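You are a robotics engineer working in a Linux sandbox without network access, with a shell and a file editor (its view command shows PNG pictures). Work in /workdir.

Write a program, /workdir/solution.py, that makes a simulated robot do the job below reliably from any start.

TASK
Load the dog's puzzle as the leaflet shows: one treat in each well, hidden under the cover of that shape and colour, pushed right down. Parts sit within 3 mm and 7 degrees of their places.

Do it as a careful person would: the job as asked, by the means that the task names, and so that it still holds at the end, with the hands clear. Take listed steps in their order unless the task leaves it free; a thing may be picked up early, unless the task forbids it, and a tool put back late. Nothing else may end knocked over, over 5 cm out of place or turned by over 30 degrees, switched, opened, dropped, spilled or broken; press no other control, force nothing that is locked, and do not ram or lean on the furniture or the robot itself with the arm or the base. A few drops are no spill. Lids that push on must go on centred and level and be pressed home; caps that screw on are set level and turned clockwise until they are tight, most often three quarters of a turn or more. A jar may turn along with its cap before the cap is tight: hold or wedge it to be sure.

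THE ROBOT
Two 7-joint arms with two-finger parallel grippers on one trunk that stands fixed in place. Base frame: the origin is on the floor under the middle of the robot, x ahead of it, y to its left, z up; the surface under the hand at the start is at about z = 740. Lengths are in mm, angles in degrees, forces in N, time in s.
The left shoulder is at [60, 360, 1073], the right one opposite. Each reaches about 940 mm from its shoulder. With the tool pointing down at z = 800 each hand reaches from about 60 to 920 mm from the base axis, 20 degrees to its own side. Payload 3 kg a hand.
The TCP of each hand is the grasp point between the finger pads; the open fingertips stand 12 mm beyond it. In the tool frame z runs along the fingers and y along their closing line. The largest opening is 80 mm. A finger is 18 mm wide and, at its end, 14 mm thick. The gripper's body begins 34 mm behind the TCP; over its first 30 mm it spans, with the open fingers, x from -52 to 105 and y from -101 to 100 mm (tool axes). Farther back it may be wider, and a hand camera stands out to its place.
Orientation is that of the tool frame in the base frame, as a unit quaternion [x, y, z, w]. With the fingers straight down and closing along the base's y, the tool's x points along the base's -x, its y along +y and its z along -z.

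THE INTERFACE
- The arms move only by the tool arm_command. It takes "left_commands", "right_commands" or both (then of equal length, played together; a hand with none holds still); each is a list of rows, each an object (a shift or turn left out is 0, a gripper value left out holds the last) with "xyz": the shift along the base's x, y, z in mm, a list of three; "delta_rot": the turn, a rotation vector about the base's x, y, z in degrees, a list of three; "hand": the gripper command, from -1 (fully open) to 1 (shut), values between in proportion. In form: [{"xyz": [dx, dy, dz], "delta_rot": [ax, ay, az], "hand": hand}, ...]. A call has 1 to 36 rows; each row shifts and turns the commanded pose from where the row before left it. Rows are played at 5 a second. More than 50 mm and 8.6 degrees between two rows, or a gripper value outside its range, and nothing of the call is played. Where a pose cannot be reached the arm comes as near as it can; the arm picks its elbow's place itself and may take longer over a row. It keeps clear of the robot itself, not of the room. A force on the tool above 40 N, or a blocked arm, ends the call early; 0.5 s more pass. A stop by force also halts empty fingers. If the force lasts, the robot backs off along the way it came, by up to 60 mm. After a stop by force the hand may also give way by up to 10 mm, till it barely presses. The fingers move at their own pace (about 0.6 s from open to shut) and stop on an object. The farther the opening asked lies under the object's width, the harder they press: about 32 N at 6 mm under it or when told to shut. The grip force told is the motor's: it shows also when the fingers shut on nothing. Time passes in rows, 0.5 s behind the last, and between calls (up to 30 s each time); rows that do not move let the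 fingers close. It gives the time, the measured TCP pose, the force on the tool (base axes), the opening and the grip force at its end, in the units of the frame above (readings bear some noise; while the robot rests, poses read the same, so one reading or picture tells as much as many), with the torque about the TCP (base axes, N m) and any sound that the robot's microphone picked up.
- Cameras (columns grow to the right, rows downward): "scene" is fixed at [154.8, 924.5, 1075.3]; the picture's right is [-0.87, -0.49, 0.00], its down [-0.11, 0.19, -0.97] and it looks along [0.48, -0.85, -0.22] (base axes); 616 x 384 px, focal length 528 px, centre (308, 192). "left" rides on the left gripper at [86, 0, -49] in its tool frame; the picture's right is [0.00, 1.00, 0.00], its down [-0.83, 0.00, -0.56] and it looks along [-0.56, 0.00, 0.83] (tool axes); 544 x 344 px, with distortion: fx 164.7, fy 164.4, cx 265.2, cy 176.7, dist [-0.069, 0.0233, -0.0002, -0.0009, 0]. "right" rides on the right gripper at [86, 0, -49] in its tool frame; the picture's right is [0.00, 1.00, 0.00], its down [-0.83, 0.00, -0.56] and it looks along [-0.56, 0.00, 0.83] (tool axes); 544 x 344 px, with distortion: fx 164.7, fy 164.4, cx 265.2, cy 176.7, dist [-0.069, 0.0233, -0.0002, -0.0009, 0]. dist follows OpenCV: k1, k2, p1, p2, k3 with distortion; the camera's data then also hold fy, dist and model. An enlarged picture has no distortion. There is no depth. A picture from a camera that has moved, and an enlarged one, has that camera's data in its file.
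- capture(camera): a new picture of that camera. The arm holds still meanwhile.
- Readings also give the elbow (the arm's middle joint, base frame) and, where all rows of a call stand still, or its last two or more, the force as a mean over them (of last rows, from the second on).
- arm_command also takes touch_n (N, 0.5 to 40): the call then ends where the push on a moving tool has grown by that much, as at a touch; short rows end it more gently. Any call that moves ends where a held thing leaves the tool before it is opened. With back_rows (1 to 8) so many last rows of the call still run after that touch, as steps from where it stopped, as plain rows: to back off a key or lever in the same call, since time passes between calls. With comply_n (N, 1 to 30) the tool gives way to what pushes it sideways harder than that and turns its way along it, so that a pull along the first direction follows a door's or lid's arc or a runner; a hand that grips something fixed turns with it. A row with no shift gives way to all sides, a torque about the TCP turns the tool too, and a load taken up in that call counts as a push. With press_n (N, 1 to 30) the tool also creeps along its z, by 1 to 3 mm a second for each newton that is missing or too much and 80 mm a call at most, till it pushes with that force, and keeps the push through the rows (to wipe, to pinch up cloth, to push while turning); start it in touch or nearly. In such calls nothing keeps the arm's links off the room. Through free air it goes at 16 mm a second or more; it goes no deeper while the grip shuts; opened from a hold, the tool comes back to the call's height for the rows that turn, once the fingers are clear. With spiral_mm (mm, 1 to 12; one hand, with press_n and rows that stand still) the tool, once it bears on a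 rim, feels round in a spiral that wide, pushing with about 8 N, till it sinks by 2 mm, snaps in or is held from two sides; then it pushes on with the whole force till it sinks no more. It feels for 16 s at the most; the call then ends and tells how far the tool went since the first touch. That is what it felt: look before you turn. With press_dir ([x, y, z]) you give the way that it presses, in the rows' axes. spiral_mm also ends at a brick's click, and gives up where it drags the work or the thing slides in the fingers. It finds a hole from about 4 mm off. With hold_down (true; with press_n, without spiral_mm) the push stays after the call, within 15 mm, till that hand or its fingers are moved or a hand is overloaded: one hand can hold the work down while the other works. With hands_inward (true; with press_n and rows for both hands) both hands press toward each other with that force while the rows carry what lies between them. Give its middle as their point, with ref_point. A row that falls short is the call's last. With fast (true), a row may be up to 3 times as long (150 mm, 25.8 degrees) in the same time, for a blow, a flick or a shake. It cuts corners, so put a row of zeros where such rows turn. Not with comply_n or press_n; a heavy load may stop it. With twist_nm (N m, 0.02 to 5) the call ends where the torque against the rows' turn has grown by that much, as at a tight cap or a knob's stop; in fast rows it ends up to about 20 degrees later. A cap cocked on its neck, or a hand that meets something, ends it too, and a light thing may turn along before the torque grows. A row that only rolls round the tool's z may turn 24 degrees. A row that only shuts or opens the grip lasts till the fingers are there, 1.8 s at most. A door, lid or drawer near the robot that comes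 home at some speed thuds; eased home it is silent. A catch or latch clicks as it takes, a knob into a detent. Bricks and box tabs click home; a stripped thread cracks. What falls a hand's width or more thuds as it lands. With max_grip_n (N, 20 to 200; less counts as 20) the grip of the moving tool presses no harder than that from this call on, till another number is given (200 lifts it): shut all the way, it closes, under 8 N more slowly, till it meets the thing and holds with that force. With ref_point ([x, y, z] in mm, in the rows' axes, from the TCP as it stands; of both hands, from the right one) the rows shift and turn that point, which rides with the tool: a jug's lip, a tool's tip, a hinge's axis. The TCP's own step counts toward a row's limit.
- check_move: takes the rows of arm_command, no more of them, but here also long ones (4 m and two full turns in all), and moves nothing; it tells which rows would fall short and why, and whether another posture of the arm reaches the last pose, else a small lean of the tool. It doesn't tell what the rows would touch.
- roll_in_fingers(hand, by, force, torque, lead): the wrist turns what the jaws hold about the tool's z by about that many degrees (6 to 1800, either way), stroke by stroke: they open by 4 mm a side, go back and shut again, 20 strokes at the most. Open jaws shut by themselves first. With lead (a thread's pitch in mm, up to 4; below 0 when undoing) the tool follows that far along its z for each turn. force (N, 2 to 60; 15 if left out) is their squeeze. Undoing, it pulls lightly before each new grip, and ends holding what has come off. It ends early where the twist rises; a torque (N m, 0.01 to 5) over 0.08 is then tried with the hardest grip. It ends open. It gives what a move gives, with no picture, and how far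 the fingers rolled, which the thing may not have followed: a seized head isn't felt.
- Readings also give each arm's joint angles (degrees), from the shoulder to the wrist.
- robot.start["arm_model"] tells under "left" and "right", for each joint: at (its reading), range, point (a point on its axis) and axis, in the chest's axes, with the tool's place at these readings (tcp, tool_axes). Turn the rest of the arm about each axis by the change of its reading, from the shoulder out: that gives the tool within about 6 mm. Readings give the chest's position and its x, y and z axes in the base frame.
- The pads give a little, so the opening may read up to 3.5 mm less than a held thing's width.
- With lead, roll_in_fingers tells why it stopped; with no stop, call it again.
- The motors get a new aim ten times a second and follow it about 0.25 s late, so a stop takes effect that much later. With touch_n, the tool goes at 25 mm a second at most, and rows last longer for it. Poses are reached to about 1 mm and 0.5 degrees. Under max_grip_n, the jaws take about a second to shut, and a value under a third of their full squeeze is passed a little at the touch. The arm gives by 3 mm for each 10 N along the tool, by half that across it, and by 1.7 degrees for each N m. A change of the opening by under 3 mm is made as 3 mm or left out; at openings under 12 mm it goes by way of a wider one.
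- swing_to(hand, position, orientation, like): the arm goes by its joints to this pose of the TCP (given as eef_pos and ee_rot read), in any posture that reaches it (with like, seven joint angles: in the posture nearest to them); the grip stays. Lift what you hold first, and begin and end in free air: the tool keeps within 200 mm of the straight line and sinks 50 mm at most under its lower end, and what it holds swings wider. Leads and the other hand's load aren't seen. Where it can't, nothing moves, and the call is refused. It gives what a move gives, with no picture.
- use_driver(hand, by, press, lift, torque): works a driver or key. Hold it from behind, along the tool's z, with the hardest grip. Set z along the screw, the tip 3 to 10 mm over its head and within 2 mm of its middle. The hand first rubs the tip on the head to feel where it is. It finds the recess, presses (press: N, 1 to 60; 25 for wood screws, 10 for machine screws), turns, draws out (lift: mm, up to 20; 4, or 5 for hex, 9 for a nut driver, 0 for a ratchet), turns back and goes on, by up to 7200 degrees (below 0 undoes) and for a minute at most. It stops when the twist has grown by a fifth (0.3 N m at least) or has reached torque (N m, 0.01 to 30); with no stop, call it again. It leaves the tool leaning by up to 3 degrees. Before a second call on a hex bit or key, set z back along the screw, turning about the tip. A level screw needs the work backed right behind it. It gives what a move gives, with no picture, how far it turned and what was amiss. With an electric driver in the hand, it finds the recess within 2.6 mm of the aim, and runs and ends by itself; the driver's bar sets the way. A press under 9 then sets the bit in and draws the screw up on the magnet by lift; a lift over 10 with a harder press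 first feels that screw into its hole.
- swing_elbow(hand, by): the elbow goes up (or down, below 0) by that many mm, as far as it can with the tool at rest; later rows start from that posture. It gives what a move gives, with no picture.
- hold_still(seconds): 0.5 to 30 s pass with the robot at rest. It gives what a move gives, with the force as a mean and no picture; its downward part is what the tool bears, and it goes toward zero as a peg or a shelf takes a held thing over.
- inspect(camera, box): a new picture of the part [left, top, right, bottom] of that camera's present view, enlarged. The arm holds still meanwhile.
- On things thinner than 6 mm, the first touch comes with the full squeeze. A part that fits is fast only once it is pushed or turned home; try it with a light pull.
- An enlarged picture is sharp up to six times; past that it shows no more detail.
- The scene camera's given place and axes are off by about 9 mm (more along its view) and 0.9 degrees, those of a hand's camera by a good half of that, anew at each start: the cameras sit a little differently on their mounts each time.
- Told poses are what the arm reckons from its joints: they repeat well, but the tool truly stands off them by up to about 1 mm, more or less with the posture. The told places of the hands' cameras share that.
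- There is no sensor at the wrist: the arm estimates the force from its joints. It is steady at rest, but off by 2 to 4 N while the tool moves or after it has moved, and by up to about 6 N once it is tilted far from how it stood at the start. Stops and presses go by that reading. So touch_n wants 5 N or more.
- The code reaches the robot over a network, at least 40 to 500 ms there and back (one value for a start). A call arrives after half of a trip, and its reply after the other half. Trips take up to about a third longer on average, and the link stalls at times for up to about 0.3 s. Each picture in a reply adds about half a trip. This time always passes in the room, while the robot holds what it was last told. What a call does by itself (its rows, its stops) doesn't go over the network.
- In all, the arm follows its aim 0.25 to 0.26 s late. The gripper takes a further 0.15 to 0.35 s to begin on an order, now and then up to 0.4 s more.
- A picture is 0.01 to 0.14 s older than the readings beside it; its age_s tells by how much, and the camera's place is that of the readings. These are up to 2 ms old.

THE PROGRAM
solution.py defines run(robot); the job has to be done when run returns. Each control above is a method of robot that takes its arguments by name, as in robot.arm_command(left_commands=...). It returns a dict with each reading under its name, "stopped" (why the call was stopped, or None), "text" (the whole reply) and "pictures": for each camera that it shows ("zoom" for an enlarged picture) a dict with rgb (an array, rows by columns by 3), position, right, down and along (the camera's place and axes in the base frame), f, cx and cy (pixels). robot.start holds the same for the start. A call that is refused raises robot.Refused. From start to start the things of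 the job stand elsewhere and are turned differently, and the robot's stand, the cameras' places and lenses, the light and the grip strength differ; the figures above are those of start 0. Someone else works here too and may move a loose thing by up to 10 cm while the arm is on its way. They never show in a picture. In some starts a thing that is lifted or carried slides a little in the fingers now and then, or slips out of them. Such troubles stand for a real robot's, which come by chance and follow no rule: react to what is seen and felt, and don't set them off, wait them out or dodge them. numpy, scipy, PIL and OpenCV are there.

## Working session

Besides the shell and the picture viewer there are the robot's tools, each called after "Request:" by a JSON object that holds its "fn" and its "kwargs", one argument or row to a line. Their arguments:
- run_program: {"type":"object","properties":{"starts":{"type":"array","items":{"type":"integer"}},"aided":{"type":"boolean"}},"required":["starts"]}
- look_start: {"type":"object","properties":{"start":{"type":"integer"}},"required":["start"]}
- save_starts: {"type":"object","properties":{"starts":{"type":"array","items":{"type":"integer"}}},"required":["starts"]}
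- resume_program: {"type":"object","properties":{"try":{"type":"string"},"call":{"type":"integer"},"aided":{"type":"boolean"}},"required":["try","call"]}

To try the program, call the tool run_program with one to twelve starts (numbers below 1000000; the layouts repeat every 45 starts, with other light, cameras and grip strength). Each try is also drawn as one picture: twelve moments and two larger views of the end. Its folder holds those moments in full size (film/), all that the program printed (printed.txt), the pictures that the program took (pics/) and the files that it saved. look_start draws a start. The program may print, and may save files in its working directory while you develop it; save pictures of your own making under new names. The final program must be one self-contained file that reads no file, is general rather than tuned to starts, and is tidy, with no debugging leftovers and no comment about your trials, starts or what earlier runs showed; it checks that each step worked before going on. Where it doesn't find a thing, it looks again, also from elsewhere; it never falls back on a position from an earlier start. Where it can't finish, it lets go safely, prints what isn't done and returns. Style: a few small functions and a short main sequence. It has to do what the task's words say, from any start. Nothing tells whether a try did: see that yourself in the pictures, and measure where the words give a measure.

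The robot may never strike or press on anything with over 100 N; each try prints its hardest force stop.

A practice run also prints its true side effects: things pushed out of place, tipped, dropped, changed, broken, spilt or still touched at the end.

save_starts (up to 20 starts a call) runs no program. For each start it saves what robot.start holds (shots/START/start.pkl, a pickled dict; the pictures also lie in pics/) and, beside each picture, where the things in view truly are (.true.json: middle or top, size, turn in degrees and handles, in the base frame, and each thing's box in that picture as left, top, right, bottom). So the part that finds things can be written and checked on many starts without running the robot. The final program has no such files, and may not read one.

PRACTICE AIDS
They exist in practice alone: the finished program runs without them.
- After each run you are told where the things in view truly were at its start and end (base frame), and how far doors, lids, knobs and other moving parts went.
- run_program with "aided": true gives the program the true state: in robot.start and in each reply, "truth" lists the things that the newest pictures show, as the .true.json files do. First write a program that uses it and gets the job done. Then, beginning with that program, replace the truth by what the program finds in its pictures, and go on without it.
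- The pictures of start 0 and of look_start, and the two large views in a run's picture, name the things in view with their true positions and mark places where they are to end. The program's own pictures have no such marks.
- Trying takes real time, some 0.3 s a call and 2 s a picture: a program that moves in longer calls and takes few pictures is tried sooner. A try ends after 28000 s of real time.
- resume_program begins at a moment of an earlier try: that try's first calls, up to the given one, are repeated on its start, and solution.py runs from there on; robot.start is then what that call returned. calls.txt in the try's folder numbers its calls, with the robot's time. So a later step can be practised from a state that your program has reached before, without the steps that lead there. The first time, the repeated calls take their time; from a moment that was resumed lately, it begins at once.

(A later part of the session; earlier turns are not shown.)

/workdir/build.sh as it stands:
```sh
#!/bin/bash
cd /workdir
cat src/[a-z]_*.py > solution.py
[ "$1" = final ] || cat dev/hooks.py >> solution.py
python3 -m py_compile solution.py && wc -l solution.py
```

```bash
cd /workdir && ./build.sh && wc -l solution.py src/*.py dev/hooks.py && cat src/a_see.py
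```

```text
1324 solution.py
  1324 solution.py
   430 src/a_see.py
   146 src/b_arm.py
   255 src/c_plan.py
   406 src/d_job.py
    87 dev/hooks.py
  2648 total
"""Loads the dog's puzzle: a treat into each well, then each cover onto its well, in the leaflet's order.

Every part has a known shape, so it is measured by fitting its silhouette to the hand cameras' pictures.
Lengths are in mm, angles in degrees, poses are 4 x 4 matrices. An "aim" is a tool pose as
[x, y, z, yaw, lean], where lean tips the fingers about their closing line, away from the camera.
"""
from collections import Counter, namedtuple
from contextlib import suppress
from functools import lru_cache
from itertools import islice, product

import cv2
import numpy as np
from scipy.ndimage import map_coordinates
from scipy.spatial.transform import Rotation

TABLE, TRAY, BOARD, RIM = 740.0, 744.0, 770.0, 779.0
WELLS = {"red": (-95, 41), "blue": (0, 41), "yellow": (95, 41), "purple": (52, -40.5), "green": (-52, -41)}
RIM_WIDTH = 6.25
LEAFLET_WIDTH, LEAFLET_HEIGHT, LEAFLET_SLANT = 420, 265, 0.55
STEPS = [("treat", well) for well in WELLS] + [(well, well) for well in WELLS]

CARRY, HOVER, LOOKOUT = 830.0, 860.0, 1050.0
REACH, OPENING, GRIP_HEIGHT, SQUEEZE = 717, 20, 11, 20
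PARKED_JOINTS = [-26, -30, 0, 150, 0, 60, -26]
TRIES = 25
STILL = {"xyz": [0, 0, 0]}


# ---------------------------------------------------------------- geometry

def nudge(v):
    """The pose of a shift v[:3] and a rotation vector v[3:]."""
    pose = np.eye(4)
    pose[:3, :3], pose[:3, 3] = cv2.Rodrigues(np.radians(np.asarray(v[3:], float)))[0], v[:3]
    return pose


def upright(x, y, z, yaw=0.0):
    return nudge([x, y, z, 0, 0, yaw])


def pitched(angle):
    return nudge([0, 0, 0, 0, angle, 0])


def tool_pose(aim):
    return upright(*aim[:4]) @ pitched(180 - aim[4])


def moved(pose, points):
    return np.asarray(points, float) @ pose[:3, :3].T + pose[:3, 3]


def wrap(angle, period=360):
    return (angle + period / 2) % period - period / 2


def yaw_of(pose):
    return np.degrees(np.arctan2(pose[1, 0], pose[0, 0]))


def tilt_of(pose):
    return np.degrees(np.arccos(np.clip(pose[2, 2], -1, 1)))


def apart(a, b):
    return np.linalg.norm(a[:2, 3] - b[:2, 3])


def heading(angle):
    return np.array([np.cos(np.radians(angle)), np.sin(np.radians(angle))])


def circle(radius, angles):
    return radius * heading(angles).T


def block(xs, ys, zs, step=1000):
    """Points through a box, its corners included."""
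    axes = [np.linspace(a, b, int(np.ceil(abs(b - a) / step)) + 1) for a, b in (xs, ys, zs)]
    return np.array(list(product(*axes)), float)


def prism(core, layers):
    """Points round a convex polygon, grown by a radius at each (height, radius) of layers."""
    normals = circle(1, np.arange(2.5, 360, 5))
    corners = core[np.argmax(normals @ core.T, axis=1)]
    return np.vstack([np.c_[corners + radius * normals, np.full(len(normals), z)] for z, radius in layers])


def evenly(loop, count):
    """That many points at equal distances along a closed polygon."""
    loop = np.vstack([loop, loop[:1]])
    along = np.r_[0, np.cumsum(np.linalg.norm(np.diff(loop, axis=0), axis=1))]
    return np.column_stack([np.interp(np.arange(count) / count * along[-1], along, axis) for axis in loop.T])


# ---------------------------------------------------------------- the kit

# solid, lip, rim: points round the part, along the middle of its wall, and round its well; half: half its height;
# colour: the two ends and the half width of its streak in the log-chroma plane; period: the turn that maps the
# shape onto itself; turns: tool yaws, from the part's own, that put the pads on two opposite sides.
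Kind = namedtuple("Kind", "label solid lip rim half colour period turns")


def cover(label, core, radius, colour, period, turn):
    core = np.array(core, float)
    shoulder = [(15.8 + z, radius - 3.25 + r) for r, z in circle(3.1, range(0, 91, 30))]
    solid = prism(core, [(-19, radius - 1.5), (-17.85, radius - 0.35)] + shoulder)
    lip = evenly(prism(core, [(0, radius - 1.9)]), 48)
    rim = prism(core, [(-0.7, radius + RIM_WIDTH), (RIM - BOARD, radius + RIM_WIDTH)])
    return Kind(f"{label} cover", solid, lip, rim, 19, colour, period, range(0, 360, turn))


SQUARE = np.array([[1, 1], [-1, 1], [-1, -1], [1, -1]], float)
ARCH = np.r_[circle(17, np.arange(0, 181, 5)) + [0, 2], [[-17, -19], [17, -19]]]
CUBE = prism(6.22 * SQUARE, [(side * (6.2 + z), r) for r, z in circle(2.7, range(0, 91, 30)) for side in (1, -1)])
SLAB = block((-150, 150), (-95, 95), (0, 0), 10)
KINDS = {
    "red": cover("red", [[0, 0]], 21.5, (1.1 - 0.1j, 2.4 - 0.4j, 0.5), 30, 30),
    "blue": cover("blue", 17 * SQUARE, 3, (-0.48 + 0.48j, -1.3 + 0.9j, 0.38), 90, 90),
    "yellow": cover("yellow", circle(20.8, range(0, 360, 60)), 3, (0.12 - 0.68j, 0.25 - 2.2j, 0.2), 60, 60),
    "purple": cover("purple", ARCH, 3, (0.32 + 0.54j, 0.7 + 1.4j, 0.33), 360, 90),
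    "green": cover("green", [[8, 0], [-8, 0]], 19.5, (-0.45 - 0.5j, -1.2 - 1j, 0.39), 180, 90),
    "treat": Kind("treat", CUBE, None, None, 9, (0.32 - 0.03j, 0.65 - 0.44j, 0.135), 90, range(0, 360, 90)),
}


def finger_blocks(gap, step=1000):
    """Tip and root of both fingers, in the tool frame."""
    return [block((-10, 10), (side * (gap / 2 + inner), side * (gap / 2 + outer)), zs, step)
            for side in (1, -1) for inner, outer, zs in ((0, 14.5, (-7, 12)), (2, 26, (-36, -12)))]


# ---------------------------------------------------------------- seeing

class Picture:
    """A hand camera's picture, with the camera's and the tool's pose when it was taken."""

    def __init__(self, shot, correction, tool, gap, cast):
        self.shot, self.tool, self.gap, self.cast = shot, tool, gap, cast
        self.foreground = []  # solids that stand between the camera and what it looks at
        self.rgb = shot["rgb"].astype(np.float32)
        self.told = camera_pose(shot)
        self.correct(correction)
        self.chroma = log_chroma(cv2.GaussianBlur(self.rgb, (0, 0), 0.7)) - cast
        self.share = lru_cache(None)(self.share)

    def correct(self, correction):
        self.from_base = np.linalg.inv(self.told @ correction)

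    def eye(self, pose):
        """The camera's place in the frame of that pose."""
        return np.linalg.inv(self.from_base @ pose)[:3, 3]

    def pixels(self, points):
        return lens(self.shot, moved(self.from_base, points))

    def share(self, name):
        """How much each pixel has the colour of that kind, from 0 to 1."""
        pale, deep, width = KINDS[name].colour
        nearest = pale + (deep - pale) * np.clip(((self.chroma - pale) / (deep - pale)).real, 0, 1)
        return np.clip(2.5 - 2 * np.abs(self.chroma - nearest) / width, 0, 1)

    def clear(self, solids=()):
        """1 where neither the hand nor one of these convex solids is in the way."""
        mask = np.ones(self.rgb.shape[:2], np.uint8)
        hand = finger_blocks(self.gap) + [block((-20, 20), (-100, 100), (-46, -32), 20)]
        for points in [*(moved(self.tool, part) for part in hand), *self.foreground, *solids]:
            corners = np.clip(self.pixels(points), -5000, 5000).astype(np.int32)
            cv2.fillConvexPoly(mask, cv2.convexHull(corners), 0)
        return cv2.erode(mask, np.ones((7, 7), np.uint8))

    def spread(self, image, points):
        """The image's values where a grid of points is seen; nan where it isn't."""
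        pixels = (self.pixels(points) - 0.5).astype(np.float32)
        image = np.where(self.clear(), image, np.nan).astype(np.float32)
        return cv2.remap(image, pixels, None, cv2.INTER_LINEAR, borderValue=np.nan)


def camera_pose(shot):
    pose = np.eye(4)
    pose[:3] = np.column_stack([shot[key] for key in ("right", "down", "along", "position")])
    return pose


def lens(shot, points):
    """Pixels of points given in the camera's frame."""
    depth = np.maximum(points[..., 2], 1)
    x, y = points[..., 0] / depth, points[..., 1] / depth
    k1, k2, p1, p2, _ = shot.get("dist", (0, 0, 0, 0, 0))
    r2 = x * x + y * y
    gain = 1 + k1 * r2 + k2 * r2 * r2
    x, y = x * gain + 2 * p1 * x * y + p2 * (r2 + 2 * x * x), y * gain + p1 * (r2 + 2 * y * y) + 2 * p2 * x * y
    return np.stack([shot["cx"] + shot["f"] * x, shot["cy"] + shot.get("fy", shot["f"]) * y], axis=-1)


def log_chroma(rgb):
    red, green, blue = np.moveaxis(np.log(rgb + 8.0), -1, 0)
    return red - green + 1j * (blue - green)


def sample(image, pixels):
    return map_coordinates(image, [pixels[..., 1] - 0.5, pixels[..., 0] - 0.5], order=1)


class Outline:
    """The edges of a colour that lie within reach of a convex solid's silhouette in one picture."""
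    SAMPLES = 80

    def __init__(self, picture, share, clear, points, reach):
        self.shot = picture.shot
        self.scale = max(points[:, 2].mean(), 20) / self.shot["f"]
        pixels = lens(self.shot, points)
        hull = cv2.convexHull(pixels.astype(np.float32), returnPoints=False)[:, 0]
        sides = pixels[np.roll(hull, -1)] - pixels[hull]
        lengths = np.linalg.norm(sides, axis=1)
        ends = np.cumsum(lengths)
        along = (np.arange(self.SAMPLES) + 0.5) / self.SAMPLES * ends[-1]
        i = np.searchsorted(ends, along)
        self.a, self.b, self.t = hull[i], np.roll(hull, -1)[i], (1 - (ends[i] - along) / lengths[i])[:, None]
        self.normals = np.c_[sides[i, 1], -sides[i, 0]] / lengths[i, None]
        spots = self.spots(points)
        self.visible = sample(clear, spots) > 0

        offsets = np.arange(-(span := int(min(reach / self.scale, 60)) + 5), span + 0.1, 0.5)
        rays = spots[:, None] + offsets[:, None] * self.normals[:, None]
        inside = np.where(sample(clear, rays) > 0, sample(share, rays), np.nan)
        means = np.mean([inside[:, k:k + len(offsets) - 5] for k in range(6)], axis=0)
        steps = np.nan_to_num(means[:, :-7] - means[:, 7:])
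        best = np.argmax(steps - 0.25 * np.abs(offsets[6:-6]) / span, axis=1)
        self.found = self.visible & (steps[np.arange(self.SAMPLES), best] > 0.4)
        self.edges, contrast = self.sharpen(picture.rgb, spots + offsets[best + 6, None] * self.normals)
        self.trust = (contrast ** 2 / (contrast ** 2 + 15 ** 2))[self.found]

    def sharpen(self, rgb, edges):
        """Moves each edge to where its two sides' colours are mixed half and half, and tells their contrast."""
        rays = edges[:, None] + np.linspace(-3, 3, 13)[:, None] * self.normals[:, None]
        colours = np.stack([sample(rgb[..., c], rays) for c in range(3)], axis=-1)
        inner, outer = colours[:, :2].mean(axis=1, keepdims=True), colours[:, -2:].mean(axis=1, keepdims=True)
        contrast = np.linalg.norm(inner - outer, axis=-1)
        mix = np.clip(((colours - outer) * (inner - outer)).sum(-1) / (contrast ** 2 + 1), 0, 1)
        return edges + 6.5 * (mix.mean(axis=1, keepdims=True) - 0.5) * self.normals, contrast[:, 0]

    def spots(self, points):
        return lens(self.shot, points[self.a]) * (1 - self.t) + lens(self.shot, points[self.b]) * self.t

    def misses(self, points):
        return (((self.spots(points) - self.edges) * self.normals).sum(axis=1) * self.scale)[self.found]


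def solve(views, scene, sigma, reaches):
    """Fits the silhouettes scene(x), one for each (picture, colour, solids in the way) of views.

    Returns x, and for each view the share of its visible outline that matches and the share that is visible.
    """
    x, sigma = np.zeros(len(sigma)), np.array(sigma, float)
    masks = [(picture, picture.share(name), picture.clear(solids)) for picture, name, solids in views]
    for reach in reaches:
        outlines = [Outline(*mask, points, reach) for mask, points in zip(masks, scene(x))]

        def misses(x):
            return np.concatenate([outline.misses(points) for outline, points in zip(outlines, scene(x))])

        slopes = np.column_stack([(misses(x + 0.01 * unit) - misses(x)) / 0.01 for unit in np.eye(len(x))])
        trust = np.concatenate([outline.trust for outline in outlines])
        for _ in range(3):
            errors = misses(x)
            weighted = slopes.T * trust / (1 + (4 * errors / reach) ** 2)
            x = x - np.linalg.solve(weighted @ slopes + np.diag(sigma ** -2), weighted @ errors + x / sigma ** 2)
    matches = [np.sum(np.abs(o.misses(points)) < max(0.8, 1.2 * o.scale)) / max(o.visible.sum(), 12)
               for o, points in zip(outlines, scene(x))]
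    return x, np.array(matches), np.array([o.visible.mean() for o in outlines])


def fit(pictures, solids, pose, sigma, reaches, axes=np.eye(4), in_the_way=()):
    """Refines the pose of rigidly joined (colour, points) solids. Returns it with the share that matches."""
    frame = axes.copy()
    frame[:3, 3] = pose[:3, 3]
    local = np.linalg.inv(frame) @ pose
    pairs = list(product(pictures, solids))

    def scene(x):
        return [moved(picture.from_base @ frame @ nudge(x) @ local, points) for picture, (_, points) in pairs]

    x, matches, visible = solve([(picture, name, in_the_way) for picture, (name, _) in pairs], scene, sigma, reaches)
    return frame @ nudge(x) @ local, (matches @ visible) / max(visible.sum(), 0.3)


def rims():
    return [(name, KINDS[name].rim + [*spot, 0]) for name, spot in WELLS.items()]


def calibrate(pictures, board):
    """Finds the error of a camera's mount from pictures of the board taken at different tool yaws."""
    pairs = list(product(pictures, rims()))

    def scene(x):
        mount, pose = np.linalg.inv(nudge(x[:6])), board @ upright(x[6], x[7], 0, x[8])
        return [moved(mount @ np.linalg.inv(picture.told) @ pose, points) for picture, (_, points) in pairs]

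    views = [(picture, name, ()) for picture, (name, _) in pairs]
    x, matches, visible = solve(views, scene, [5, 5, 5, 0.5, 0.5, 0.3, 20, 20, 10], [20, 14, 8, 4, 3, 3])
    return nudge(x[:6]), board @ upright(x[6], x[7], 0, x[8]), (matches @ visible) / max(visible.sum(), 1)


# ---------------------------------------------------------------- searching the table

CELL, CORNER = 3.0, np.array([280.0, -720.0])
GRID = CORNER + CELL * np.stack(np.mgrid[:280, :490], axis=-1)


def level(z):
    return np.dstack([GRID, np.broadcast_to(z, GRID.shape[:2])])


def cells(points):
    return np.round((points[..., :2] - CORNER) / CELL).astype(int)


def shifted(image, offset):
    """The map whose every cell holds what lies that far from it."""
    return np.roll(image, -np.round(np.asarray(offset) / CELL).astype(int), axis=(0, 1))


def disc_mean(image, outer, inner=0):
    radii = CELL * np.hypot(*np.mgrid[-18:19, -18:19])
    kernel = ((radii <= outer) & (radii >= inner)).astype(np.float32)
    return cv2.filter2D(np.nan_to_num(image).astype(np.float32), -1, kernel / kernel.sum())


def seen_mean(maps):
    return np.nansum(maps, axis=0) / np.maximum(np.isfinite(maps).sum(axis=0), 1)


def peaks(scores, least, spacing):
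    """Yields the cells of a map's highest peaks."""
    scores = scores.copy()
    while scores.max() > least:
        cell = np.unravel_index(scores.argmax(), scores.shape)
        yield cell
        scores[np.linalg.norm(GRID - GRID[cell], axis=-1) < spacing] = -1


def spot_board(pictures):
    """The rough pose at which all five wells show their colours, or None."""
    maps = {name: disc_mean(seen_mean([p.spread(p.share(name), level(RIM - 3)) for p in pictures]), 26, 14)
            for name in WELLS}
    yaws = np.arange(0, 360, 3)
    scores = np.array([sum(shifted(maps[name], moved(upright(0, 0, 0, yaw), [*spot, 0])[:2])
                           for name, spot in WELLS.items()) for yaw in yaws])
    turn, *cell = np.unravel_index(scores.argmax(), scores.shape)
    return upright(*GRID[tuple(cell)], BOARD, yaws[turn]) if scores.max() > 3 else None


def spot_leaflets(pictures, board):
    """Poses of the lower edges of the leaflets that lean behind the board; they are brighter than the rest."""
    half = LEAFLET_WIDTH / 2
    pairs = [((4, y, 6), (-9, y, 0)) for y in np.linspace(-half + 10, half - 10, 15)]
    pairs += [((z * LEAFLET_SLANT, side * (half - 6), z), (z * LEAFLET_SLANT, side * (half + 9), z))
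              for z in range(10, 160, 20) for side in (1, -1)]
    logs = [np.log(picture.rgb.mean(axis=2) + 8) for picture in pictures]
    maps = {z: np.array([p.spread(log, level(TABLE + z)) for p, log in zip(pictures, logs)])
            for z in {point[2] for pair in pairs for point in pair}}

    def brightness(point, yaw):
        return np.array([shifted(m, moved(upright(0, 0, 0, yaw), point)[:2]) for m in maps[point[2]]])

    yaws = np.arange(-24, 25, 2)
    scores = np.array([np.mean([seen_mean(np.clip((brightness(a, yaw) - brightness(b, yaw)) / 0.15, -1, 1))
                                for a, b in pairs], axis=0) for yaw in yaws])
    return [upright(*GRID[cell], TABLE, yaws[scores[(slice(None), *cell)].argmax()])
            for cell in peaks(scores.max(axis=0) * (GRID[..., 0] > board[0, 3] + 90), 0.55, 350)]


def footprints(picture, name, ground):
    """Where a column of a part's height, standing on the ground map, shows that part's colour throughout."""
    share, half = picture.share(name), KINDS[name].half
    return np.min([picture.spread(share, level(ground + half * k)) for k in (0.3, 1, 1.7)], axis=0)


def spot_parts(picture, name, ground):
    """Scores each cell for holding the middle of a part of that kind."""
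    prints, half = footprints(picture, name, ground), KINDS[name].half
    return disc_mean(prints, 0.8 * half) - 1.5 * disc_mean(prints, 2.6 * half, 1.9 * half)


def fit_standing(picture, name, pose):
    """The best pose of a part that stands near that one, whatever its yaw."""
    tries = [fit([picture], [(name, KINDS[name].solid)], pose @ upright(0, 0, 0, yaw), [10, 10, 0.3, 0.1, 0.1, 20],
                 [12, 8, 5, 3, 2, 1.5]) for yaw in range(0, KINDS[name].period, 30)]
    return max(tries, key=lambda found: found[1])


def fit_fallen(pictures, name, pose, in_the_way):
    """The best pose of a part that lies near that one, in any attitude."""
    def fits(starts, reaches):
        return [fit(pictures, [(name, KINDS[name].solid)], start, [10, 10, 10, 20, 20, 20], reaches,
                    in_the_way=in_the_way) for start in starts]

    leans = [(0, 0), *product(range(0, 360, 60), [45]), *product(range(0, 180, 30), [90])]
    starts = [upright(*pose[:3, 3], yaw) @ pitched(lean) @ upright(0, 0, 0, spin)
              for yaw, lean in leans for spin in range(0, KINDS[name].period, 45)]
    rough = sorted(fits(starts, [20, 12, 7, 4]), key=lambda found: -found[1])
    pose, match = max(fits([start for start, _ in rough[:6]], [6, 4, 3, 2, 1.5]), key=lambda found: found[1])
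    faces = [pose @ upright(0, 0, 0, yaw) @ pitched(lean) for yaw in (0, 90) for lean in (0, 90, 180, 270)]
    if name == "treat":
        return min(faces, key=tilt_of), match
    return max(fits(faces, [4, 3, 2, 1.5]),
               key=lambda found: found[1] + hollow_below(pictures, name, found[0]) - tilt_of(found[0]) / 3000)


def hollow_below(pictures, name, pose):
    """How well the views bear out that a cover is open at its foot and not at its top: a cavity looks dark."""
    kind, votes = KINDS[name], 0

    def brightness(picture, scales, z):
        spots = np.vstack([kind.lip * scale + [0, 0, z] for scale in scales])
        return np.log(np.percentile(sample(picture.rgb.max(axis=2), picture.pixels(moved(pose, spots))), 30) + 8)

    for picture in pictures:
        eye = picture.eye(pose)
        end = np.sign(eye[2]) * kind.half
        in_view = sample(picture.clear(), picture.pixels(moved(pose, kind.lip + [0, 0, end]))).mean()
        if abs(eye[2]) - kind.half > 0.15 * np.linalg.norm(eye) and in_view > 0.75:
            lip = max(brightness(picture, [1], end * depth) for depth in (0.9, 0.95, 1, 1.05))
            dark = min(lip - brightness(picture, (0.2, 0.4, 0.6), end) - 0.3, 0.4)
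            votes += dark if end < 0 else -max(dark, 0) / 2
    return votes
```

```bash
cd /workdir && cat src/b_arm.py src/c_plan.py
```

```text
# ---------------------------------------------------------------- the arms

class Setback(Exception):
    """A step did not work, and the table has to be looked over again."""


def aim_of(tool):
    yaw = np.degrees(np.arctan2(-tool[0, 1], tool[1, 1]))
    fingers = upright(0, 0, 0, -yaw)[:3, :3] @ tool[:3, 2]
    return np.array([*tool[:3, 3], yaw, np.degrees(np.arctan2(fingers[0], -fingers[2]))])


def at_height(aim, z):
    return np.array([aim[0], aim[1], z, aim[3], aim[4]])


def steps(start, end, stride=45):
    count = max(np.linalg.norm(end[:3] - start[:3]) / stride, np.abs(end[3:] - start[3:]).sum() / 7, 1)
    return list(np.linspace(start, end, int(np.ceil(count)) + 1)[1:])


class Arm:
    """One arm with its gripper and its camera."""

    def __init__(self, robot, name):
        self.robot, self.name, self.side = robot, name, 1 if name == "left" else -1
        self.reading = start = robot.start
        self.shoulder = start["chest position"] + np.array(start["arm_model"][name]["point"][0]) @ start["chest axes"]
        self.lens = start["pictures"][name]
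        self.mount = np.linalg.inv(self.tool) @ camera_pose(self.lens)
        self.correction, self.cast = np.eye(4), None
        self.held = self.taken_from = None
        self.snags = []  # aims at which the arm did not arrive

    @property
    def tool(self):
        turn = Rotation.from_quat(self.reading[f"{self.name}_ee_rot"]).as_rotvec(degrees=True)
        return nudge([*self.reading[f"{self.name}_eef_pos"], *turn])

    @property
    def aim(self):
        return self.unwound(aim_of(self.tool))

    @property
    def gap(self):
        return self.reading[f"{self.name}_finger_gap"]

    @property
    def contorted(self):
        return abs(self.reading[f"{self.name}_joint angles"][0]) > 90

    def bearing(self, point):
        return np.degrees(np.arctan2(point[1] - self.shoulder[1], point[0] - self.shoulder[0]))

    def twist(self, aim):
        """How far the last joint stands from the middle of its range."""
        return wrap(aim[3] - self.bearing(aim) + 45 * self.side)

    def unwound(self, aim):
        """The same aim, with its yaw counted so that turning to it stays within the last joint's range."""
        return np.array([*aim[:3], self.twist(aim) + self.bearing(aim) - 45 * self.side, aim[4]])

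    def stretch(self, tool):
        """The wrist's distance from the shoulder; the wrist lies 207 behind the TCP and 88 to the side."""
        offset = tool[:3, 3] - self.shoulder
        along = offset @ tool[:3, 2]
        return np.hypot(along - 207, np.sqrt(offset @ offset - along ** 2) - 88)

    def command(self, rows, **options):
        gap = self.gap
        try:
            self.reading = self.robot.arm_command(**{f"{self.name}_commands": rows}, **options)
        except self.robot.Refused as refusal:
            raise Setback(f"a move of the {self.name} arm was refused: {refusal}") from None
        stopped = self.reading["stopped"]
        if self.held and (self.gap < gap / 2 or "left the tool" in (stopped or "")):
            label = KINDS[self.held.name].label
            self.set_gap(gap + 14)
            raise Setback(f"the {label} slipped out of the fingers")
        return stopped

    def move(self, *aims, stride=45, **options):
        """Goes through these aims, and tells whether it got to the last."""
        stops = [self.aim] + [self.unwound(aim) for aim in aims]
        path = [tool_pose(aim) for a, b in zip(stops, stops[1:]) for aim in steps(a, b, stride)]
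        for first in range(0, len(path), 34):
            poses = [self.tool] + path[first:first + 34]
            rows = [{"xyz": (b - a)[:3, 3].tolist(),
                     "delta_rot": Rotation.from_matrix(b[:3, :3] @ a[:3, :3].T).as_rotvec(degrees=True).tolist()}
                    for a, b in zip(poses, poses[1:])]
            stopped = self.command(rows + [STILL] * 2, **options)
            if stopped or not np.allclose(self.tool, poses[-1], atol=[0.07, 0.07, 0.07, 6]):
                return False
        return True

    def go(self, *aims, **options):
        if not self.move(*aims, **options):
            self.snags.append(self.unwound(aims[-1]))
            raise Setback(f"the {self.name} arm did not get where it was sent")

    def raise_elbow(self):
        with suppress(self.robot.Refused):
            self.reading = self.robot.swing_elbow(hand=self.name, by=300)

    def straighten(self):
        """Takes up the usual posture for the parking place, with the tool where it is."""
        with suppress(self.robot.Refused):
            self.reading = self.robot.swing_to(hand=self.name, position=self.reading[f"{self.name}_eef_pos"],
                                               orientation=self.reading[f"{self.name}_ee_rot"], like=PARKED_JOINTS)

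    def lift(self, z=HOVER):
        """Rises to that height. After a press, a first move may do no more than ease it off."""
        for move in (self.move, self.go):
            if self.aim[2] < z - 3:
                move(at_height(self.aim, z), stride=30)

    def press(self, force):
        self.command([STILL] * 6, press_n=force, press_dir=[0, 0, -1])

    def set_gap(self, gap):
        self.held = None
        if abs(gap - self.gap) > 3:
            self.command([{"hand": max(1 - gap / 40, -1)}])

    def shut(self):
        """Closes the fingers, once more if the jolt of their meeting the part has halted them."""
        for _ in range(3):
            if not self.command([{"hand": 1}] + [STILL] * 2, max_grip_n=SQUEEZE):
                break

    def look(self, points=None):
        """A picture of the whole view, or one enlarged round these points."""
        if points is None:
            shot = self.robot.capture(camera=self.name)["pictures"][self.name]
        else:
            pixels = lens(self.lens, moved(np.linalg.inv(self.tool @ self.mount @ self.correction), points))
            size = np.array(self.lens["rgb"].shape[1::-1])
            low = np.clip(pixels.min(axis=0), 0, size - 24)
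            box = np.r_[low, np.clip(pixels.max(axis=0), low + 24, size)].astype(int).tolist()
            shot = self.robot.inspect(camera=self.name, box=box)["pictures"]["zoom"]
        if self.cast is None:
            chroma = log_chroma(shot["rgb"][:200].astype(float))
            self.cast = np.median(chroma.real) + 1j * np.median(chroma.imag)
        return Picture(shot, self.correction, self.tool, self.gap, self.cast)


# ---------------------------------------------------------------- what is where

Part = namedtuple("Part", "name pose examined", defaults=[False])
MIDDLE = np.array([570, 0])


def points_of(part):
    return moved(part.pose, KINDS[part.name].solid)


def around(points, margin):
    low, high = points.min(axis=0) - [margin, margin, 0], points.max(axis=0) + [margin, margin, 0]
    return block(*zip(low, high))


def tops(solids):
    """A map of heights over convex solids."""
    heights = np.full(GRID.shape[:2], TABLE, np.float32)
    for points in sorted(solids, key=lambda points: points[:, 2].max()):
        cv2.fillConvexPoly(heights, cv2.convexHull(cells(points)[:, ::-1].astype(np.int32)), points[:, 2].max())
    return heights


def grown(heights, margin):
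    size = 2 * round(margin / CELL) + 1
    return cv2.dilate(heights.astype(np.float32), cv2.getStructuringElement(cv2.MORPH_ELLIPSE, (size, size)))


class Scene:
    """The arms and all that is known of the table."""

    def __init__(self, robot):
        self.arms = [Arm(robot, "left"), Arm(robot, "right")]
        self.board, self.mapped, self.leaflets = None, False, []
        self.clutter = self.bare = np.zeros(GRID.shape[:2], bool)
        self.loose = []       # parts that have been found and are still to be loaded
        self.loaded = set()   # steps that are done
        self.handled = set()  # kinds of part that may no longer stand upright

    def to_do(self):
        return [step for step in STEPS if step not in self.loaded]

    def missing(self, name):
        return sum(step[0] == name for step in self.to_do()) > sum(part.name == name for part in self.loose)

    def floor(self, well):
        return self.board @ upright(*WELLS[well], 0)

    def rim(self, well):
        return moved(self.floor(well), KINDS[well].rim)

    def seat(self, name, well):
        return self.floor(well) @ upright(0, 0, KINDS[name].half)

    def parts(self):
        return self.loose + [Part(name, self.seat(name, well)) for name, well in self.loaded]

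    def heights(self, without=None):
        fixtures = [] if self.board is None else [moved(self.board, SLAB), *map(self.rim, WELLS)]
        heights = tops(fixtures + [points_of(part) for part in self.parts() if part is not without])
        for leaflet in self.leaflets:
            x, y, _ = np.moveaxis(moved(np.linalg.inv(leaflet), level(TABLE)), -1, 0)
            ramp = np.clip((x + 5) / LEAFLET_SLANT, 0, LEAFLET_HEIGHT) * (np.abs(y) < LEAFLET_WIDTH / 2 + 5)
            heights = np.maximum(heights, TABLE + ramp)
        return heights

    def free_spots(self, without):
        """Places on the bare table, well clear of everything, and near both arms."""
        free = self.bare & (self.heights(without) <= TABLE) & np.all(np.abs(GRID - MIDDLE) < [230, 520], axis=-1)
        room = CELL * cv2.distanceTransform(free.astype(np.uint8), cv2.DIST_L2, 3)
        reach = np.max([np.linalg.norm(GRID - arm.shoulder[:2], axis=-1) for arm in self.arms], axis=0)
        scores = np.where(room > 45, 1000 + 4 * np.minimum(room, 85) - np.maximum(reach, 620), 0)
        return [GRID[cell] for cell in islice(peaks(scores, 0, 90), 6)]


# ---------------------------------------------------------------- choosing grips and paths

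BODY = np.vstack([block((-20, 20), (-102, 102), (-110, -34), 14), block((-53, -30), (-14, 14), (-82, -46), 14),
                  block((30, 108), (-14, 14), (-95, -50), 14), block((-44, 44), (-44, 90), (-300, -110), 30)])

# A grip's turn and lean are the tool's, in the part's frame; its skew is a turn that the closing jaws take out of
# the part; its shift moves the pads toward the wrist. The TURNING ones can roll a part over by a quarter turn.
Grip = namedtuple("Grip", "turn lean skew shift")
Route = namedtuple("Route", "cost arm grip goal")
Drag = namedtuple("Drag", "cost arm start end")
DIRECT = list(product((0, 10, -10), [0], [0]))
REACHING = list(product((0, 10, 20, 30, -15, -30, -40), (0, 20, -20), (0, 8)))
TURNING = list(product((35, 60, 90, 120, 150, 180, -60, -90, -120, -145), [0], [4]))


@lru_cache
def hand_points(gap):
    return np.vstack(finger_blocks(gap, 8) + [BODY])


@lru_cache
def width(name, turn):
    return round(np.ptp(KINDS[name].solid[:, :2] @ heading(turn + 90)))


def opening(part, grip):
    return width(part.name, grip.turn) + (OPENING / 2 if part.examined and not grip.skew else OPENING)


def headroom(points, heights):
    rows, columns = np.clip(cells(points), 0, np.array(heights.shape) - 1).T
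    return points[:, 2] - heights[rows, columns]


def grip_pose(pose, grip):
    """The tool's pose on a part. Over the board, the fingertips stay above the wells' rims."""
    rise = GRIP_HEIGHT * np.sign(90 - abs(grip.lean))
    tool = pose @ upright(0, 0, 0, grip.turn) @ tool_pose([-np.sign(grip.lean) * grip.shift, 0, rise, 0, grip.lean])
    if pose[2, 3] > BOARD:
        tool[2, 3] = max(tool[2, 3], RIM + 14)
    return tool


def taking_aim(pose, grip):
    return aim_of(grip_pose(pose @ upright(0, 0, 0, grip.skew), grip))


class Planner:
    """Rates tool poses, and the ways of carrying one part."""

    def __init__(self, scene, part):
        self.arms, self.part, self.name = scene.arms, part, part.name
        heights = scene.heights(without=part)
        self.tight, self.roomy = grown(heights, 3), grown(np.maximum(heights, TABLE + 30 * scene.clutter), 15)
        self.strain = lru_cache(None)(self.strain)

    def strain(self, arm, gap, *aim):
        """How awkward a tool pose is: infinite where it is out of reach or the hand would touch something."""
        tool, twist = tool_pose(aim), abs(arm.twist(aim))
        stretch, outward = arm.stretch(tool), tool[:2, 2] @ heading(arm.bearing(aim))
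        if stretch > REACH or twist > 152 - abs(aim[4]) / 2 or outward > 0.75 or abs(aim[4]) > 70:
            return np.inf
        points = moved(tool, hand_points(gap))
        snags = sum(np.allclose(snag, arm.unwound(aim), atol=[25, 25, 200, 20, 15]) for snag in arm.snags)
        if headroom(points, self.tight).min() < 1 or snags > 1:
            return np.inf
        cramped = headroom(points, self.roomy).min() < 1
        at_limits = max(stretch - REACH + 30, 340 - stretch, 0) / 15
        return (twist / 110) ** 4 + abs(aim[4]) / 8 + at_limits + 3 * cramped + 6 * snags

    def effort(self, arm, grip, pose):
        """What it costs to hold the part at that pose, with the tool's yaw there. The jaws close on the level."""
        slant = abs(pose[2, :2] @ heading(grip.turn + 90))
        if slant > 0.55:
            return np.inf, 0
        aim = arm.unwound(aim_of(grip_pose(pose, grip)))
        return 6 * slant + self.strain(arm, opening(self.part, grip), *aim.round()), aim[3]

    def router(self, goals, styles):
        """A function that tells the easiest route from a pose to one of these (pose, further cost) goals."""
        grips = [Grip(turn, *style) for turn, style in product(KINDS[self.name].turns, styles)]

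        @lru_cache(None)
        def ends(arm, grip):
            rated = [(*self.effort(arm, grip, goal), goal, further) for goal, further in goals]
            return [(cost + further, yaw, goal) for cost, yaw, goal, further in rated if cost < np.inf]

        def easiest(pose):
            routes = []
            for arm, grip in product(self.arms, grips):
                cost, yaw = self.effort(arm, grip, pose @ upright(0, 0, 0, grip.skew))
                cost += width(self.name, grip.turn) / 5 + abs(grip.skew) / 7 + grip.shift / 6
                routes += [Route(cost + rest + abs(end_yaw - yaw) / 200 + apart(pose, goal) / 500, arm, grip, goal)
                           for rest, end_yaw, goal in (ends(arm, grip) if cost < np.inf else ())]
            return min(routes, key=lambda route: route.cost, default=None)

        return easiest


def alike(name, pose):
    return [pose @ upright(0, 0, 0, yaw) for yaw in range(0, 360, KINDS[name].period)]


def stands(scene, part, lying):
    """Poses in which the part could be put down on the table, upright or on its side."""
    kind = KINDS[part.name]
    rests = [pitched(90) @ upright(0, 0, 0, -turn) for turn in kind.turns if turn < kind.period]
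    return [upright(*spot, TABLE - moved(rest, kind.solid)[:, 2].min(), yaw) @ rest
            for spot in scene.free_spots(part) for rest in (rests if lying else [np.eye(4)])
            for yaw in range(0, 360 if lying else kind.period, 30)]


def plan(scene, part, seat):
    """A route to the seat; failing that, to a stand from which there is one; failing that, to one a step before."""
    planner, goals = Planner(scene, part), [(goal, 0) for goal in alike(part.name, seat)]
    for styles, lying in ((DIRECT, False), (REACHING + TURNING, True)):
        easiest = planner.router(goals, styles)
        if route := easiest(part.pose):
            return route
        goals = [(goal, route.cost) for stand in stands(scene, part, lying) if (route := easiest(stand))
                 for goal in alike(part.name, stand)]
    return planner.router(goals, TURNING)(part.pose)


def plan_drag(scene, part):
    """The easiest way to draw a part toward open table with one fingertip on its top, or None."""
    planner, points, drags = Planner(scene, part), points_of(part), []
    top = points[points[:, 2] > points[:, 2].max() - 1].mean(axis=0) - [0, 0, 4]

    def hindrance(way):
        swept = np.vstack([points + [*way * share, 0] for share in (0.3, 0.6, 1)])
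        blocked = np.maximum(-headroom(swept, planner.tight), 0).mean()
        return 10 * blocked + np.linalg.norm(top[:2] + way - MIDDLE) / 5

    ways = sorted((hindrance(way), *way) for way in circle(70, np.arange(0, 360, 30)))[:4]
    attitudes = product(range(0, 360, 10), range(-60, 51, 10))
    for (yaw, lean), arm, side, shift in product(attitudes, scene.arms, (47, -47), (0, 8, 14)):
        tip = moved(tool_pose([0, 0, 0, yaw, lean]), [9 * np.sign(lean), side, 12])
        start = np.array([*top - tip - [shift, 0, 0], yaw, lean])
        if (strain := planner.strain(arm, 80, *start) + shift / 2) < np.inf:
            ends = [(cost, start + [*way, 0, 0, 0]) for cost, *way in ways]
            drags += [Drag(strain + cost + planner.strain(arm, 80, *end), arm, start, end) for cost, end in ends]
    return min((drag for drag in drags if drag.cost < np.inf), key=lambda drag: drag.cost, default=None)


def glide(scene, arm, aim):
    """Takes the arm to the aim along the lowest path that clears everything."""
    heights = grown(np.maximum(scene.heights(), TABLE + 35 * scene.clutter), 6)
    body = np.vstack([hand_points(round(arm.gap)), block((-28, 28), (-28, 28), (0, 35 if arm.held else 0), 12)])
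    start, end = arm.aim, arm.unwound(aim)
    for z, retreat in [*product((CARRY, 845, HOVER), (0, 80)), (930, 0), (930, 160), (1000, 80), (LOOKOUT, 0)]:
        ends = [at_height(stop, max(z, start[2]) if arm.held else max(z, stop[2], HOVER)) for stop in (start, end)]
        turning = [stop - [retreat, 0, 0, 0, 0] for stop in ends] if retreat else []
        stops = [ends[0], *turning, ends[1]]
        path = [tool_pose(step) for a, b in zip(stops, stops[1:]) for step in steps(a, b, 15)]
        if all(headroom(moved(tool, body), heights).min() > 4 and arm.stretch(tool) < REACH + 3 for tool in path[:-1]):
            break
    if arm.held:
        arm.lift(stops[0][2])
    else:
        arm.raise_elbow()
    arm.go(*stops, end, stride=35 if arm.held else 45)


def park(scene, arm):
    home = np.array([380, 520 * arm.side, LOOKOUT, 0, 0])
    if np.linalg.norm(arm.aim - home) > 10:
        glide(scene, arm, home)
    if arm.contorted:
        arm.straighten()


def travel(scene, arm, aim):
    """Takes the arm to the aim, with the other one out of the way."""
    for other in scene.arms:
        if other is not arm or (arm.contorted and not arm.held):
            park(scene, other)
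    glide(scene, arm, aim)
```

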